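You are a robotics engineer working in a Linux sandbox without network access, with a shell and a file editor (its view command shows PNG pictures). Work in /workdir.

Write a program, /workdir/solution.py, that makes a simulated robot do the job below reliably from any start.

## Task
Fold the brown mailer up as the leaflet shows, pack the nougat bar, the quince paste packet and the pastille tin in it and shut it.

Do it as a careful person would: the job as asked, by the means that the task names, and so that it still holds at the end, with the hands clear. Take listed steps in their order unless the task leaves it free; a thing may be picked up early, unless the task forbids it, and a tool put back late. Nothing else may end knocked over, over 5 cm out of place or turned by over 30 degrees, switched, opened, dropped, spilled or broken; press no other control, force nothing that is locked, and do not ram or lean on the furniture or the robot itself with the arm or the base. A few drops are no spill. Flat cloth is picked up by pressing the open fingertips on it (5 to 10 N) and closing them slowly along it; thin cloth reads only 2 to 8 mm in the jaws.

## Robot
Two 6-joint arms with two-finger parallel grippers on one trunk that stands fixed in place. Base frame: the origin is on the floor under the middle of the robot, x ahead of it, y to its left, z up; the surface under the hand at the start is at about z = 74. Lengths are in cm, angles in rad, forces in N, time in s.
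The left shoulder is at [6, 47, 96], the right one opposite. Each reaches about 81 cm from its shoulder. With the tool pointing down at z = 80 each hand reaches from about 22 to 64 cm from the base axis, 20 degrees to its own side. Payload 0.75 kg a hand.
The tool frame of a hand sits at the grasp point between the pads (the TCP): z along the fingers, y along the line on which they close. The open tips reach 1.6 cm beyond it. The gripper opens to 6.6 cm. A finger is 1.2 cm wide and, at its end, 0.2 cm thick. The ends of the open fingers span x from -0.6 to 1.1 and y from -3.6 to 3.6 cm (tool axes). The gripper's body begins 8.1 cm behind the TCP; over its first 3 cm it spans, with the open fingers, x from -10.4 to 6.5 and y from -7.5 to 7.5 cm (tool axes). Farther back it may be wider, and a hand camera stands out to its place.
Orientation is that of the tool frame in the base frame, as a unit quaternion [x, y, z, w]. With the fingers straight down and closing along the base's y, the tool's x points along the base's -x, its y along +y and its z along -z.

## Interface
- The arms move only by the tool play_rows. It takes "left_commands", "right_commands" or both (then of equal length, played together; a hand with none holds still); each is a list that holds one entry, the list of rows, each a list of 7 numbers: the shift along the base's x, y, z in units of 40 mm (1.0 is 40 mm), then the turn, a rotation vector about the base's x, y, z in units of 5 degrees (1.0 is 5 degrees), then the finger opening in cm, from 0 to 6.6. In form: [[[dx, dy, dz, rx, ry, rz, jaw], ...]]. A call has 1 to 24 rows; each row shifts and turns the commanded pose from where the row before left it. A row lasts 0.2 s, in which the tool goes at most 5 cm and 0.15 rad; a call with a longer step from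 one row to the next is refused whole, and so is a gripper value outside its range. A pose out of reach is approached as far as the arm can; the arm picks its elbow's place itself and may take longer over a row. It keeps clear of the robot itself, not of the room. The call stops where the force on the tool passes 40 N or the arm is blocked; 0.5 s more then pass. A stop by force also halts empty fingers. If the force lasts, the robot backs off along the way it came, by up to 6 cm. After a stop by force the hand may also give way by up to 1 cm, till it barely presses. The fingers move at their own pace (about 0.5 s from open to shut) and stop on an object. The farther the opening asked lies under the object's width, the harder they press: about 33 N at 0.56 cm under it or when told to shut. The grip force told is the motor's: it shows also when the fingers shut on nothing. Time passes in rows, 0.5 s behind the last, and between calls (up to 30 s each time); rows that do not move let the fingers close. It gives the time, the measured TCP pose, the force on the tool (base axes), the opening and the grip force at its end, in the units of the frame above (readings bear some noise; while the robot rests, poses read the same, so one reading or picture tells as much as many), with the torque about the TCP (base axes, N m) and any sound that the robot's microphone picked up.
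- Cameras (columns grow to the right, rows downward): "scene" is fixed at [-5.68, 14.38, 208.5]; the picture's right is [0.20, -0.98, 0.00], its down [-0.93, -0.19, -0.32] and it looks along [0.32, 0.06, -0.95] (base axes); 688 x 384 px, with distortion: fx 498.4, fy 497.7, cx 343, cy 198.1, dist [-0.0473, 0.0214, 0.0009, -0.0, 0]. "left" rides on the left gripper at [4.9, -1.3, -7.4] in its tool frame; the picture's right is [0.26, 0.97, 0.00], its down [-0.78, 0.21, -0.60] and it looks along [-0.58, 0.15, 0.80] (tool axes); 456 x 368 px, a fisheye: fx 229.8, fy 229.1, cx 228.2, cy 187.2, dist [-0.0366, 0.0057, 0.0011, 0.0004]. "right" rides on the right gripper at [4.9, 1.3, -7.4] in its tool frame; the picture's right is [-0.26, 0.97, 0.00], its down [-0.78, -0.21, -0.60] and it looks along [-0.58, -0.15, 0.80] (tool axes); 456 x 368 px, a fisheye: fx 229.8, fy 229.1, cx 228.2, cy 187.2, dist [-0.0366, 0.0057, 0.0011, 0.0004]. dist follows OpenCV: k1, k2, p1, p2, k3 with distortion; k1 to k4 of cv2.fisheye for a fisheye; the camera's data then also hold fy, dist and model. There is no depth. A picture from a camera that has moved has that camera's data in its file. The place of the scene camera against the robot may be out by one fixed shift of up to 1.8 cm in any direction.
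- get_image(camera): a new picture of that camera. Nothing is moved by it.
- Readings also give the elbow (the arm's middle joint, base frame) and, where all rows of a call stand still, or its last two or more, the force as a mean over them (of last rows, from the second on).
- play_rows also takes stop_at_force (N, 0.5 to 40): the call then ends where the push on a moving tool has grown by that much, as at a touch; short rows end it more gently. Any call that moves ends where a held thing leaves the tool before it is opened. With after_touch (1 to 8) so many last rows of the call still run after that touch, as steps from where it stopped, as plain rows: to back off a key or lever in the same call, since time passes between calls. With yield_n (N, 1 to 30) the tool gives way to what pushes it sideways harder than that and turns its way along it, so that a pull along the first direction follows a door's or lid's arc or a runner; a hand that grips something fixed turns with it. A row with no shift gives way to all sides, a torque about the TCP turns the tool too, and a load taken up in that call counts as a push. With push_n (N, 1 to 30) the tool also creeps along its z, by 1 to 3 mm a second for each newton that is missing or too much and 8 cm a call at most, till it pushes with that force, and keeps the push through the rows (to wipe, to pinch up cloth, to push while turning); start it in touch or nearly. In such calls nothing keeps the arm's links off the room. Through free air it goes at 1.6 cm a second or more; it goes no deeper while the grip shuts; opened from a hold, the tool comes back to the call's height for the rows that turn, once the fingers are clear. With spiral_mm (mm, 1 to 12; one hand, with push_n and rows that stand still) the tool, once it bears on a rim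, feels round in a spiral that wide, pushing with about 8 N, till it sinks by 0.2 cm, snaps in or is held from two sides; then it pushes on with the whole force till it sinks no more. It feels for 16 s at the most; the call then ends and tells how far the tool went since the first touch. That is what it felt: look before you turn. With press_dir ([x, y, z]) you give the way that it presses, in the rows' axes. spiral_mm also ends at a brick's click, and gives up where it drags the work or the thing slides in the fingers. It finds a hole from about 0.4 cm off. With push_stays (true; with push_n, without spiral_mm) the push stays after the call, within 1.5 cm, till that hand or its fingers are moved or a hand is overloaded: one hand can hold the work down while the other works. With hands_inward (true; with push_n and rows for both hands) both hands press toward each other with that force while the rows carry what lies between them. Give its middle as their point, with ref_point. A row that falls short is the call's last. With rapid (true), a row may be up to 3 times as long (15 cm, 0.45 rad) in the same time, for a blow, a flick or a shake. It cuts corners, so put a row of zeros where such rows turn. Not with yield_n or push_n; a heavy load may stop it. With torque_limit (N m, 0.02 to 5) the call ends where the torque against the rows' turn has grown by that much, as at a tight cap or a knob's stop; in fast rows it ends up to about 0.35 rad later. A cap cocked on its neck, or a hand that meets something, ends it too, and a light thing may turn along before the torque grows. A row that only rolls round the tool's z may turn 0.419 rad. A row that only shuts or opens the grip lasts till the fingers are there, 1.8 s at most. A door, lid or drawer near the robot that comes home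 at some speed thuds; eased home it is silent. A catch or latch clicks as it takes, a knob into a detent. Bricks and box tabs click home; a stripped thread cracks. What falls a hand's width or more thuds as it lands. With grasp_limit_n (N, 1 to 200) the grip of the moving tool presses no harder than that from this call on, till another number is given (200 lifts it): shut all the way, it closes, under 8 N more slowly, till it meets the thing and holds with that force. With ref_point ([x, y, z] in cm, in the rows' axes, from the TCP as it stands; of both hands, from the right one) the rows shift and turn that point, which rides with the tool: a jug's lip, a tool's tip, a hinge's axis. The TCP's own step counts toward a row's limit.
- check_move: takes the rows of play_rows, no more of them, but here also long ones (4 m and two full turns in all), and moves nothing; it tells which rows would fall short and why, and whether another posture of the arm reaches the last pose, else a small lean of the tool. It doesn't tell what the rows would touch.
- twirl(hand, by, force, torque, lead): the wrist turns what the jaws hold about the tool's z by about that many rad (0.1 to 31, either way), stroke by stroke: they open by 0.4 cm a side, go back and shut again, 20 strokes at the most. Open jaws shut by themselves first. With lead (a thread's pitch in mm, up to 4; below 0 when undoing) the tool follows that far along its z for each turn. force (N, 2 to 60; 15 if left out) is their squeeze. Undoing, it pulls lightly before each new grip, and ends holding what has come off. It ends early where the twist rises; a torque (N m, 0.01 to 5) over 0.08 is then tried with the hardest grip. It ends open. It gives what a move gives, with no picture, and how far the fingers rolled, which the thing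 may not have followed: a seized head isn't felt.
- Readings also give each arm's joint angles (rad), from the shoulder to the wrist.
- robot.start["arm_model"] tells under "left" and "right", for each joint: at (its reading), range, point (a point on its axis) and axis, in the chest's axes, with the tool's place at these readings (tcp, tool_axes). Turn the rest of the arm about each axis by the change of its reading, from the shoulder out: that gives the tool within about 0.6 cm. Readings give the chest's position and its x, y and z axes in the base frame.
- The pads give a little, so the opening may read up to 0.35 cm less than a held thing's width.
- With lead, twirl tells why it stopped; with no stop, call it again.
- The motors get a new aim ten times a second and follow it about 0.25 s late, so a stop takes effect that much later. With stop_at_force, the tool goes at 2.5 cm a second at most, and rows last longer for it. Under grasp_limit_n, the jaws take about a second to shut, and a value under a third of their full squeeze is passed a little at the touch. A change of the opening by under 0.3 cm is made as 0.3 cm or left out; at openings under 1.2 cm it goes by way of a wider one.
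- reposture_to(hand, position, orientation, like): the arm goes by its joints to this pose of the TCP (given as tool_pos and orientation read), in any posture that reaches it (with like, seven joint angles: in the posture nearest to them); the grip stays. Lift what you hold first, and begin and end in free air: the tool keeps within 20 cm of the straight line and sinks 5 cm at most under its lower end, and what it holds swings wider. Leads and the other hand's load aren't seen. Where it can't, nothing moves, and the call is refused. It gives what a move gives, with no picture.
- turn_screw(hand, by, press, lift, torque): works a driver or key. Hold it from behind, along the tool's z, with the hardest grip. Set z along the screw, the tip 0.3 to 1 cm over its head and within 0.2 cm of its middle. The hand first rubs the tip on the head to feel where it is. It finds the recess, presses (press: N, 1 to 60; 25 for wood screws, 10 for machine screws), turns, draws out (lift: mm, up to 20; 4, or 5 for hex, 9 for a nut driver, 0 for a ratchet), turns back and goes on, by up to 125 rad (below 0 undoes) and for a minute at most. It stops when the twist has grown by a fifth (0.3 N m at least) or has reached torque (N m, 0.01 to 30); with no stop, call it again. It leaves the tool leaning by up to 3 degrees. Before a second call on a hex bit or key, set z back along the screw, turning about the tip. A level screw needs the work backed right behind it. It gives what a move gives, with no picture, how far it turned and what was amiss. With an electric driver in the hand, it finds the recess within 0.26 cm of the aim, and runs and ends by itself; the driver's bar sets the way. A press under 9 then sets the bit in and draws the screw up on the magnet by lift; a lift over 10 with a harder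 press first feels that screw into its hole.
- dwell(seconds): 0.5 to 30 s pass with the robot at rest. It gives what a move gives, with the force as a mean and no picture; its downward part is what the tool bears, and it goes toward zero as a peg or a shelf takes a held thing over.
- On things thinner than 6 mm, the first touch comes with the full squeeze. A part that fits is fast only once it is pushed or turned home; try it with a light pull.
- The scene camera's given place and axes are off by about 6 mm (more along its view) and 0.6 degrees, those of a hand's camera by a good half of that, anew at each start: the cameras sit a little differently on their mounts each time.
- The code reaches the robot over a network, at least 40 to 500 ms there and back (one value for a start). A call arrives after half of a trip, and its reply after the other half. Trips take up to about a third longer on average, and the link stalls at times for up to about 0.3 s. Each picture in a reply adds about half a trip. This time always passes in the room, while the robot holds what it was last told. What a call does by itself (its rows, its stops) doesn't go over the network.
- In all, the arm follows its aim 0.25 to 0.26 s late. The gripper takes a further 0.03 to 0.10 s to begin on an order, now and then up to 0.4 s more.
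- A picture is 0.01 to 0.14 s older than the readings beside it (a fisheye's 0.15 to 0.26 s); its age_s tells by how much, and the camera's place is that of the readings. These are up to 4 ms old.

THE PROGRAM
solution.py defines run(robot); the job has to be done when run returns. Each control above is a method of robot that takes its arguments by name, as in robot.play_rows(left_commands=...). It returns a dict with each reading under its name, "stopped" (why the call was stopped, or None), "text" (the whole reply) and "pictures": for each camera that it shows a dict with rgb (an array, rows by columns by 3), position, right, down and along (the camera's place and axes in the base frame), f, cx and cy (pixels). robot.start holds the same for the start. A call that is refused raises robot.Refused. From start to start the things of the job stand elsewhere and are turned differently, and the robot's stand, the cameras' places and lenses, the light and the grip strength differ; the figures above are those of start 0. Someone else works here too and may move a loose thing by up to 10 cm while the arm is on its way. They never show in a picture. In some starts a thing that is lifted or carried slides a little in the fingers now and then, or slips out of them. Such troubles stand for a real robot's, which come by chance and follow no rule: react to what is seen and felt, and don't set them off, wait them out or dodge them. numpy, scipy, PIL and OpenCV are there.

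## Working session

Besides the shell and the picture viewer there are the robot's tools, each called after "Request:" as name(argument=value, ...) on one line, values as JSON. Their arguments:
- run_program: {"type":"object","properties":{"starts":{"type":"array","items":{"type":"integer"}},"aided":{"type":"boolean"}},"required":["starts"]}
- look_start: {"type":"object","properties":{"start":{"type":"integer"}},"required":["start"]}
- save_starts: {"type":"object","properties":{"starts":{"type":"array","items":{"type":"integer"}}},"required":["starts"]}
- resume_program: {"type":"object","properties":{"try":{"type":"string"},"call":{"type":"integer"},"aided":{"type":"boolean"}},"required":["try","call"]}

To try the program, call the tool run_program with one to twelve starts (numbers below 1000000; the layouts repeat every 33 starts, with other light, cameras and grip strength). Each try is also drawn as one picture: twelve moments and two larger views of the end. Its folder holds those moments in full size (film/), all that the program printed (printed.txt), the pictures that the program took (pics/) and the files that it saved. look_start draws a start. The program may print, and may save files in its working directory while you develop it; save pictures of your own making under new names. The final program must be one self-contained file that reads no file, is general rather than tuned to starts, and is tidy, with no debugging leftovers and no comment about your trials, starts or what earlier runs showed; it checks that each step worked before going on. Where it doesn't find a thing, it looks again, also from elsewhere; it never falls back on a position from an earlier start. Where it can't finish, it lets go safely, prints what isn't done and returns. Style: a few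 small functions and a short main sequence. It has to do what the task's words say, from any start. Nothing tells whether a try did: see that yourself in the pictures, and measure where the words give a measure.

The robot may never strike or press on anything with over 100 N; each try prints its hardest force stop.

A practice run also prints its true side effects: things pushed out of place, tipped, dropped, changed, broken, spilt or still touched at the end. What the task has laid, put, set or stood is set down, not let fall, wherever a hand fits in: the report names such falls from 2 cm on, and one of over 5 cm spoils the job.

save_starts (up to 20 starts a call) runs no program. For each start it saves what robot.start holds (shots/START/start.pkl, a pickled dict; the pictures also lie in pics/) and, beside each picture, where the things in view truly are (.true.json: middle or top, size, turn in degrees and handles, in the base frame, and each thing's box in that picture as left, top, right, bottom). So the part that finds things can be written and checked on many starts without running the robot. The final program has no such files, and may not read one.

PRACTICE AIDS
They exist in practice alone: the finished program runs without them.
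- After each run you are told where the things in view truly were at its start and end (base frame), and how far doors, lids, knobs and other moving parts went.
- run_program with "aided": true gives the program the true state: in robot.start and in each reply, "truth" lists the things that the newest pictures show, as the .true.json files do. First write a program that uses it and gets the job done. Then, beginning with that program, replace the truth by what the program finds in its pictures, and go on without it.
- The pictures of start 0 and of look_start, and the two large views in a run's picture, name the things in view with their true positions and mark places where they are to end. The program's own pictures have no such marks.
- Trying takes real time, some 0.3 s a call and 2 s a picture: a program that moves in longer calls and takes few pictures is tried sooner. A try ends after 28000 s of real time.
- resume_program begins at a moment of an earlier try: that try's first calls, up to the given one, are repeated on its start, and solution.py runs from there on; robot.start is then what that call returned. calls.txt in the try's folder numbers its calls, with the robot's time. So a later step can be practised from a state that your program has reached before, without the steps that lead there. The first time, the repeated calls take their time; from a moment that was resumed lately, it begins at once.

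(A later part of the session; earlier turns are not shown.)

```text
truly, at the end (base frame, cm): brown mailer middle [34.4, -0.9, 74.1], turned -94.0 degrees; brown mailer left wall top middle [35.1, 8.1, 80.6], turned to 92.8 degrees (shut 90.0, open 0.0); brown mailer right wall top middle [33.8, -9.9, 80.6], turned to 93.3 degrees (shut 90.0, open 0.0); brown mailer right outer wall middle [33.8, -10.2, 77.4], turned to 89.6 degrees (shut 90.0, open 0.0); brown mailer left outer wall middle [35.1, 8.4, 77.4], turned to 89.6 degrees (shut 90.0, open 0.0); brown mailer right inner wall middle [33.8, -9.5, 77.4], turned to 86.1 degrees (shut 90.0, open 0.0); brown mailer left inner wall middle [35.0, 7.7, 77.4], turned to 86.5 degrees (shut 90.0, open 0.0); brown mailer right lid wing middle [34.0, -8.6, 78.1], turned to 103.2 degrees (shut 90.0, open 0.0); brown mailer left lid wing middle [35.1, 6.7, 78.1], turned to 103.1 degrees (shut 90.0, open 0.0); brown mailer lid middle [34.4, -0.9, 80.4], turned to 91.3 degrees (shut 90.0, open 0.0); brown mailer tuck flap middle [29.0, -0.5, 77.3], turned to 88.3 degrees (shut 90.0, open 0.0); brown mailer front wall middle [28.7, -0.5, 77.4], turned to 89.2 degrees (shut 90.0, open 0.0); brown mailer back wall middle [40.0, -1.3, 77.4], turned to 91.1 degrees (shut 90.0, open 0.0); leaflet middle [67.0, 45.9, 87.3], turned -96.0 degrees
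truly, parts that move: brown mailer right inner wall turns from 90 (shut) to 0 (open) degrees: 0 at the start, 0 to 97.9 on the way, 86.1 at the end; brown mailer right wall top turns from 90 (shut) to 0 (open) degrees: 0 at the start, -0.4 to 98.1 on the way, 93.3 at the end; brown mailer right outer wall turns from 90 (shut) to 0 (open) degrees: -0 at the start, -0 to 93 on the way, 89.6 at the end; brown mailer right front ear turns from 90 (shut) to 0 (open) degrees: -0 at the start, -31.7 to 172 on the way, 89.5 at the end; brown mailer right back ear turns from 90 (shut) to 0 (open) degrees: 0 at the start, -1 to 161.9 on the way, 89.5 at the end; brown mailer right lid wing turns from 90 (shut) to 0 (open) degrees: 0 at the start, -2.7 to 172 on the way, 103.2 at the end; brown mailer front wall turns from 90 (shut) to 0 (open) degrees: -0 at the start, -0 to 148 on the way, 89.2 at the end; brown mailer back wall turns from 90 (shut) to 0 (open) degrees: -0 at the start, -0 to 134.8 on the way, 91.1 at the end
fold the right ears: not far enough
the quince paste packet could not be taken where it lies
the quince paste packet could not be taken where it lies
the quince paste packet could not be taken where it lies
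The mailer is folded, packed and shut.

start 448: the program ran to its end; ended at 1054 s after 540 calls; force stops 0; side effects: none; picture: runs/063_start448/film.png
truly, at the start (base frame, cm): brown mailer middle [27.8, 8.9, 74.1], turned -65.0 degrees; nougat bar middle [40.7, 42.3, 74.8], turned -34.0 degrees; brown mailer inside top [28.2, 9.1, 74.3], turned -65.0 degrees; quince paste packet middle [28.0, -18.0, 74.8], turned 163.0 degrees; pastille tin middle [24.4, 39.8, 74.8], turned -42.0 degrees; brown mailer right outer wall middle [33.1, -2.6, 74.1], turned to -0.0 degrees (shut 90.0, open 0.0); brown mailer front wall middle [19.8, 5.2, 74.1], turned to 0.0 degrees (shut 90.0, open 0.0); brown mailer right front ear middle [24.7, -5.2, 74.1], turned to -0.0 degrees (shut 90.0, open 0.0); brown mailer right wall top middle [34.6, -5.8, 74.1], turned to 0.0 degrees (shut 90.0, open 0.0); brown mailer back wall middle [35.9, 12.6, 74.1], turned to -0.0 degrees (shut 90.0, open 0.0); brown mailer right back ear middle [40.6, 2.1, 74.1], turned to 0.0 degrees (shut 90.0, open 0.0); brown mailer right inner wall middle [36.0, -9.0, 74.1], turned to 0.0 degrees (shut 90.0, open 0.0); brown mailer left outer wall middle [22.6, 20.3, 74.1], turned to -0.0 degrees (shut 90.0, open 0.0); brown mailer left front ear middle [15.1, 15.7, 74.1], turned to -0.0 degrees (shut 90.0, open 0.0); brown mailer right lid wing middle [48.3, 6.6, 74.1], turned to 0.0 degrees (shut 90.0, open 0.0); brown mailer lid middle [43.9, 16.2, 74.1], turned to -0.0 degrees (shut 90.0, open 0.0)
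truly, at the end (base frame, cm): brown mailer middle [34.0, -0.9, 74.1], turned -92.0 degrees; brown mailer right wall top middle [33.8, -9.9, 80.6], turned to 93.2 degrees (shut 90.0, open 0.0); brown mailer left wall top middle [34.2, 8.1, 80.6], turned to 92.9 degrees (shut 90.0, open 0.0); brown mailer right outer wall middle [33.7, -10.2, 77.4], turned to 89.6 degrees (shut 90.0, open 0.0); brown mailer left outer wall middle [34.3, 8.5, 77.4], turned to 89.6 degrees (shut 90.0, open 0.0); brown mailer right inner wall middle [33.8, -9.5, 77.4], turned to 86.2 degrees (shut 90.0, open 0.0); brown mailer right lid wing middle [33.9, -8.5, 78.1], turned to 103.2 degrees (shut 90.0, open 0.0); brown mailer left inner wall middle [34.2, 7.8, 77.4], turned to 86.4 degrees (shut 90.0, open 0.0); brown mailer left lid wing middle [34.3, 6.8, 78.1], turned to 103.1 degrees (shut 90.0, open 0.0); brown mailer lid middle [34.0, -0.9, 80.4], turned to 91.2 degrees (shut 90.0, open 0.0); brown mailer tuck flap middle [28.6, -0.7, 77.3], turned to 88.4 degrees (shut 90.0, open 0.0); brown mailer front wall middle [28.3, -0.7, 77.4], turned to 89.2 degrees (shut 90.0, open 0.0); brown mailer back wall middle [39.6, -1.0, 77.4], turned to 91.2 degrees (shut 90.0, open 0.0); leaflet middle [62.1, 46.2, 87.3], turned -84.0 degrees
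truly, parts that move: brown mailer right outer wall turns from 90 (shut) to 0 (open) degrees: -0 at the start, -0 to 92.9 on the way, 89.6 at the end; brown mailer front wall turns from 90 (shut) to 0 (open) degrees: 0 at the start, 0 to 148.4 on the way, 89.2 at the end; brown mailer right front ear turns from 90 (shut) to 0 (open) degrees: -0 at the start, -33.6 to 172 on the way, 89.5 at the end; brown mailer right wall top turns from 90 (shut) to 0 (open) degrees: 0 at the start, -0.1 to 98.1 on the way, 93.2 at the end; brown mailer back wall turns from 90 (shut) to 0 (open) degrees: -0 at the start, -0.1 to 137.3 on the way, 91.2 at the end; brown mailer right back ear turns from 90 (shut) to 0 (open) degrees: 0 at the start, -5 to 167.1 on the way, 89.5 at the end; brown mailer right inner wall turns from 90 (shut) to 0 (open) degrees: 0 at the start, 0 to 98.2 on the way, 86.2 at the end; brown mailer left outer wall turns from 90 (shut) to 0 (open) degrees: -0 at the start, -0 to 90.4 on the way, 89.6 at the end
crease the front wall: not far enough
the quince paste packet could not be taken where it lies
The mailer is folded, packed and shut.

start 452: the program ran to its end; ended at 1005 s after 500 calls; force stops 0; side effects: none; picture: runs/063_start452/film.png
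truly, at the start (base frame, cm): brown mailer middle [23.6, 16.8, 74.1], turned -83.0 degrees; nougat bar middle [28.0, 45.5, 74.8], turned -154.0 degrees; brown mailer inside top [24.0, 16.8, 74.3], turned -83.0 degrees; quince paste packet middle [44.8, -18.0, 74.8], turned 108.0 degrees; pastille tin middle [49.4, 41.5, 74.8], turned -25.0 degrees; brown mailer right outer wall middle [25.2, 4.3, 74.1], turned to -0.0 degrees (shut 90.0, open 0.0); brown mailer right wall top middle [25.7, 0.7, 74.1], turned to 0.0 degrees (shut 90.0, open 0.0); brown mailer right back ear middle [33.8, 6.5, 74.1], turned to 0.0 degrees (shut 90.0, open 0.0); brown mailer right inner wall middle [26.1, -2.8, 74.1], turned to 0.0 degrees (shut 90.0, open 0.0); brown mailer right front ear middle [16.4, 4.2, 74.1], turned to -0.0 degrees (shut 90.0, open 0.0); brown mailer back wall middle [32.4, 17.9, 74.1], turned to -0.0 degrees (shut 90.0, open 0.0); brown mailer right lid wing middle [42.5, 8.5, 74.1], turned to 0.0 degrees (shut 90.0, open 0.0); brown mailer front wall middle [14.8, 15.6, 74.1], turned to -0.0 degrees (shut 90.0, open 0.0); brown mailer lid middle [41.1, 19.0, 74.1], turned to -0.0 degrees (shut 90.0, open 0.0); brown mailer left back ear middle [30.8, 29.3, 74.1], turned to 0.0 degrees (shut 90.0, open 0.0); brown mailer left outer wall middle [22.0, 29.2, 74.1], turned to -0.0 degrees (shut 90.0, open 0.0)
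truly, at the end (base frame, cm): brown mailer right wall top middle [33.5, -9.7, 80.6], turned to 93.0 degrees (shut 90.0, open 0.0); brown mailer left wall top middle [34.6, 8.3, 80.6], turned to 93.3 degrees (shut 90.0, open 0.0); brown mailer right outer wall middle [33.5, -10.0, 77.4], turned to 89.6 degrees (shut 90.0, open 0.0); brown mailer right inner wall middle [33.5, -9.3, 77.4], turned to 86.4 degrees (shut 90.0, open 0.0); brown mailer right lid wing middle [33.7, -8.3, 78.1], turned to 103.3 degrees (shut 90.0, open 0.0); brown mailer left outer wall middle [34.6, 8.7, 77.4], turned to 89.6 degrees (shut 90.0, open 0.0); brown mailer left inner wall middle [34.5, 7.9, 77.4], turned to 86.1 degrees (shut 90.0, open 0.0); brown mailer left lid wing middle [34.6, 7.0, 78.1], turned to 103.1 degrees (shut 90.0, open 0.0); brown mailer lid middle [34.0, -0.7, 80.4], turned to 91.2 degrees (shut 90.0, open 0.0); brown mailer back wall middle [39.6, -1.0, 77.4], turned to 91.2 degrees (shut 90.0, open 0.0); brown mailer tuck flap middle [28.6, -0.4, 77.3], turned to 88.4 degrees (shut 90.0, open 0.0); brown mailer front wall middle [28.3, -0.3, 77.4], turned to 89.2 degrees (shut 90.0, open 0.0); leaflet middle [67.2, 45.6, 87.3], turned -89.0 degrees
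truly, parts that move: brown mailer right outer wall turns from 90 (shut) to 0 (open) degrees: -0 at the start, -0.1 to 94.8 on the way, 89.6 at the end; brown mailer right wall top turns from 90 (shut) to 0 (open) degrees: 0 at the start, -0.1 to 97.9 on the way, 93 at the end; brown mailer right back ear turns from 90 (shut) to 0 (open) degrees: 0 at the start, -2.9 to 172 on the way, 89.5 at the end; brown mailer right inner wall turns from 90 (shut) to 0 (open) degrees: 0 at the start, 0 to 109.7 on the way, 86.4 at the end; brown mailer right front ear turns from 90 (shut) to 0 (open) degrees: -0 at the start, -35.1 to 172 on the way, 89.5 at the end; brown mailer back wall turns from 90 (shut) to 0 (open) degrees: -0 at the start, -0 to 136.1 on the way, 91.2 at the end; brown mailer right lid wing turns from 90 (shut) to 0 (open) degrees: 0 at the start, -3.1 to 172 on the way, 103.3 at the end; brown mailer front wall turns from 90 (shut) to 0 (open) degrees: -0 at the start, -0 to 148.7 on the way, 89.2 at the end
The mailer is folded, packed and shut.

start 458: the program ran to its end; ended at 944 s after 521 calls; force stops 0; side effects: none; picture: runs/063_start458/film.png
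truly, at the start (base frame, cm): brown mailer middle [26.0, 20.1, 74.1], turned -93.0 degrees; nougat bar middle [34.6, 47.3, 74.8], turned 14.0 degrees; brown mailer inside top [26.4, 20.1, 74.3], turned -93.0 degrees; quince paste packet middle [33.5, -14.2, 74.8], turned 14.0 degrees; pastille tin middle [41.6, 39.1, 74.8], turned -162.0 degrees; brown mailer right inner wall middle [24.9, 0.5, 74.1], turned to 0.0 degrees (shut 90.0, open 0.0); brown mailer right wall top middle [25.1, 4.0, 74.1], turned to 0.0 degrees (shut 90.0, open 0.0); brown mailer right outer wall middle [25.3, 7.6, 74.1], turned to -0.0 degrees (shut 90.0, open 0.0); brown mailer right back ear middle [34.1, 8.2, 74.1], turned to 0.0 degrees (shut 90.0, open 0.0); brown mailer right front ear middle [16.6, 9.2, 74.1], turned to -0.0 degrees (shut 90.0, open 0.0); brown mailer right lid wing middle [43.1, 8.5, 74.1], turned to 0.0 degrees (shut 90.0, open 0.0); brown mailer back wall middle [34.9, 19.6, 74.1], turned to -0.0 degrees (shut 90.0, open 0.0); leaflet middle [64.5, 46.5, 87.3], turned -85.0 degrees; brown mailer front wall middle [17.2, 20.7, 74.1], turned to 0.0 degrees (shut 90.0, open 0.0); brown mailer lid middle [43.7, 19.1, 74.1], turned to -0.0 degrees (shut 90.0, open 0.0); brown mailer left inner wall middle [27.2, 39.8, 74.1], turned to 0.0 degrees (shut 90.0, open 0.0)
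truly, at the end (base frame, cm): brown mailer right wall top middle [33.4, -10.3, 80.6], turned to 93.2 degrees (shut 90.0, open 0.0); brown mailer left wall top middle [34.6, 7.7, 80.6], turned to 92.9 degrees (shut 90.0, open 0.0); brown mailer right outer wall middle [33.4, -10.6, 77.4], turned to 89.6 degrees (shut 90.0, open 0.0); brown mailer left outer wall middle [34.6, 8.1, 77.4], turned to 89.6 degrees (shut 90.0, open 0.0); brown mailer right inner wall middle [33.5, -9.9, 77.4], turned to 86.2 degrees (shut 90.0, open 0.0); brown mailer right lid wing middle [33.6, -8.9, 78.1], turned to 103.2 degrees (shut 90.0, open 0.0); brown mailer left inner wall middle [34.6, 7.4, 77.4], turned to 86.4 degrees (shut 90.0, open 0.0); brown mailer left lid wing middle [34.6, 6.4, 78.1], turned to 103.1 degrees (shut 90.0, open 0.0); brown mailer lid middle [34.0, -1.3, 80.4], turned to 91.2 degrees (shut 90.0, open 0.0); brown mailer tuck flap middle [28.6, -0.9, 77.3], turned to 88.4 degrees (shut 90.0, open 0.0); brown mailer front wall middle [28.3, -0.9, 77.4], turned to 89.2 degrees (shut 90.0, open 0.0); brown mailer back wall middle [39.6, -1.6, 77.4], turned to 91.2 degrees (shut 90.0, open 0.0); leaflet middle [64.5, 46.5, 87.3], turned -85.0 degrees
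truly, parts that move: brown mailer right inner wall turns from 90 (shut) to 0 (open) degrees: 0 at the start, 0 to 98.7 on the way, 86.2 at the end; brown mailer right wall top turns from 90 (shut) to 0 (open) degrees: 0 at the start, -0.2 to 98.1 on the way, 93.2 at the end; brown mailer right outer wall turns from 90 (shut) to 0 (open) degrees: -0 at the start, -0 to 91.3 on the way, 89.6 at the end; brown mailer right back ear turns from 90 (shut) to 0 (open) degrees: 0 at the start, -3.8 to 171.5 on the way, 89.5 at the end; brown mailer right front ear turns from 90 (shut) to 0 (open) degrees: -0 at the start, -42.1 to 168.7 on the way, 89.5 at the end; brown mailer right lid wing turns from 90 (shut) to 0 (open) degrees: 0 at the start, -2.8 to 172 on the way, 103.2 at the end; brown mailer back wall turns from 90 (shut) to 0 (open) degrees: -0 at the start, -0 to 136.6 on the way, 91.2 at the end; brown mailer front wall turns from 90 (shut) to 0 (open) degrees: 0 at the start, 0 to 150.4 on the way, 89.2 at the end
the quince paste packet has slid in the fingers
the quince paste packet has slid in the fingers
The mailer is folded, packed and shut.
```

```bash
cd /workdir && cmp solution.py old/c22c/solution.py && cmp solution.py runs/063_start458/solution.py && echo final && cat chk.py | head -30
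```

```text
final
import sys,glob,cv2,json,numpy as np
run=sys.argv[1]; A=[];B=[]
def crop(p,pt=(34,-1,78),half=13):
    j=json.load(open(p[:-4]+'.json')); j=j.get('camera',j) if isinstance(j.get('camera'),dict) else j
    d=np.array(pt)-j['position']; a,b,c=(d@np.array(j[k]) for k in('right','down','along')); u,v=j['cx']+j['f']*a/c,j['cy']+j['f']*b/c; s=150/(half*j['f']/c)
    return cv2.warpAffine(cv2.imread(p),np.array([[s,0,150-s*u],[0,s,150-s*v]]),(300,300),flags=cv2.INTER_CUBIC)
for d in sorted(glob.glob(f'runs/{run}_start*')):
    sc=sorted(glob.glob(d+'/pics/*_scene.png'),key=lambda p:int(p.split('/')[-1].split('_')[0]))
    ims=[crop(p) for p in sc[-9:]]
    def purple(im):
        h=cv2.cvtColor(im[70:230,70:230],cv2.COLOR_BGR2HSV); return ((h[...,0]>118)&(h[...,0]<148)&(h[...,1]>90)&(h[...,2]>30)).sum()
    k=len(ims)-4
    a=np.uint8(255*(ims[k]/255)**.65); b=cv2.resize(cv2.imread(sc[-1]),None,fx=.66,fy=.66,interpolation=cv2.INTER_AREA)
    for im in (a,b): cv2.putText(im,d.split('start')[1],(4,18),0,.6,(0,255,255),2)
    A.append(a);B.append(b)
grid=lambda L,n:np.vstack([np.hstack(L[i:i+n]) for i in range(0,len(L),n)])
cv2.imwrite('chk_a.png',grid(A,4)); cv2.imwrite('chk_b.png',grid(B,3))
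```

```bash
cd /workdir && python chk.py 061 && cp chk_a.png chk_061.png && python chk.py 063 && python -c "
import cv2,numpy as np
cv2.imwrite('chk_both.png',cv2.resize(np.hstack([cv2.imread('chk_a.png'),np.full((900,30,3),255,np.uint8),cv2.imread('chk_061.png')]),None,fx=.7,fy=.7,interpolation=cv2.INTER_AREA))"
```

```text
(no output)
```

View /workdir/chk_both.png

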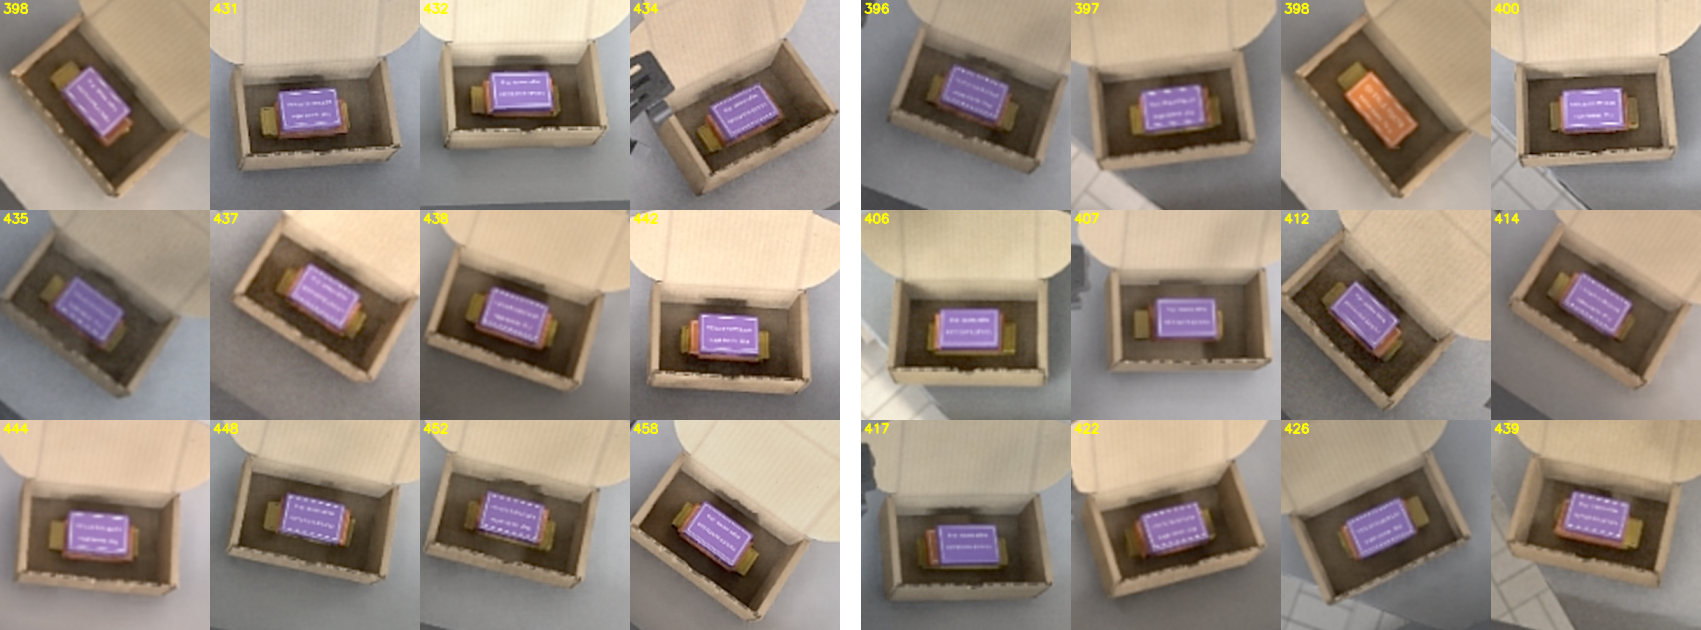

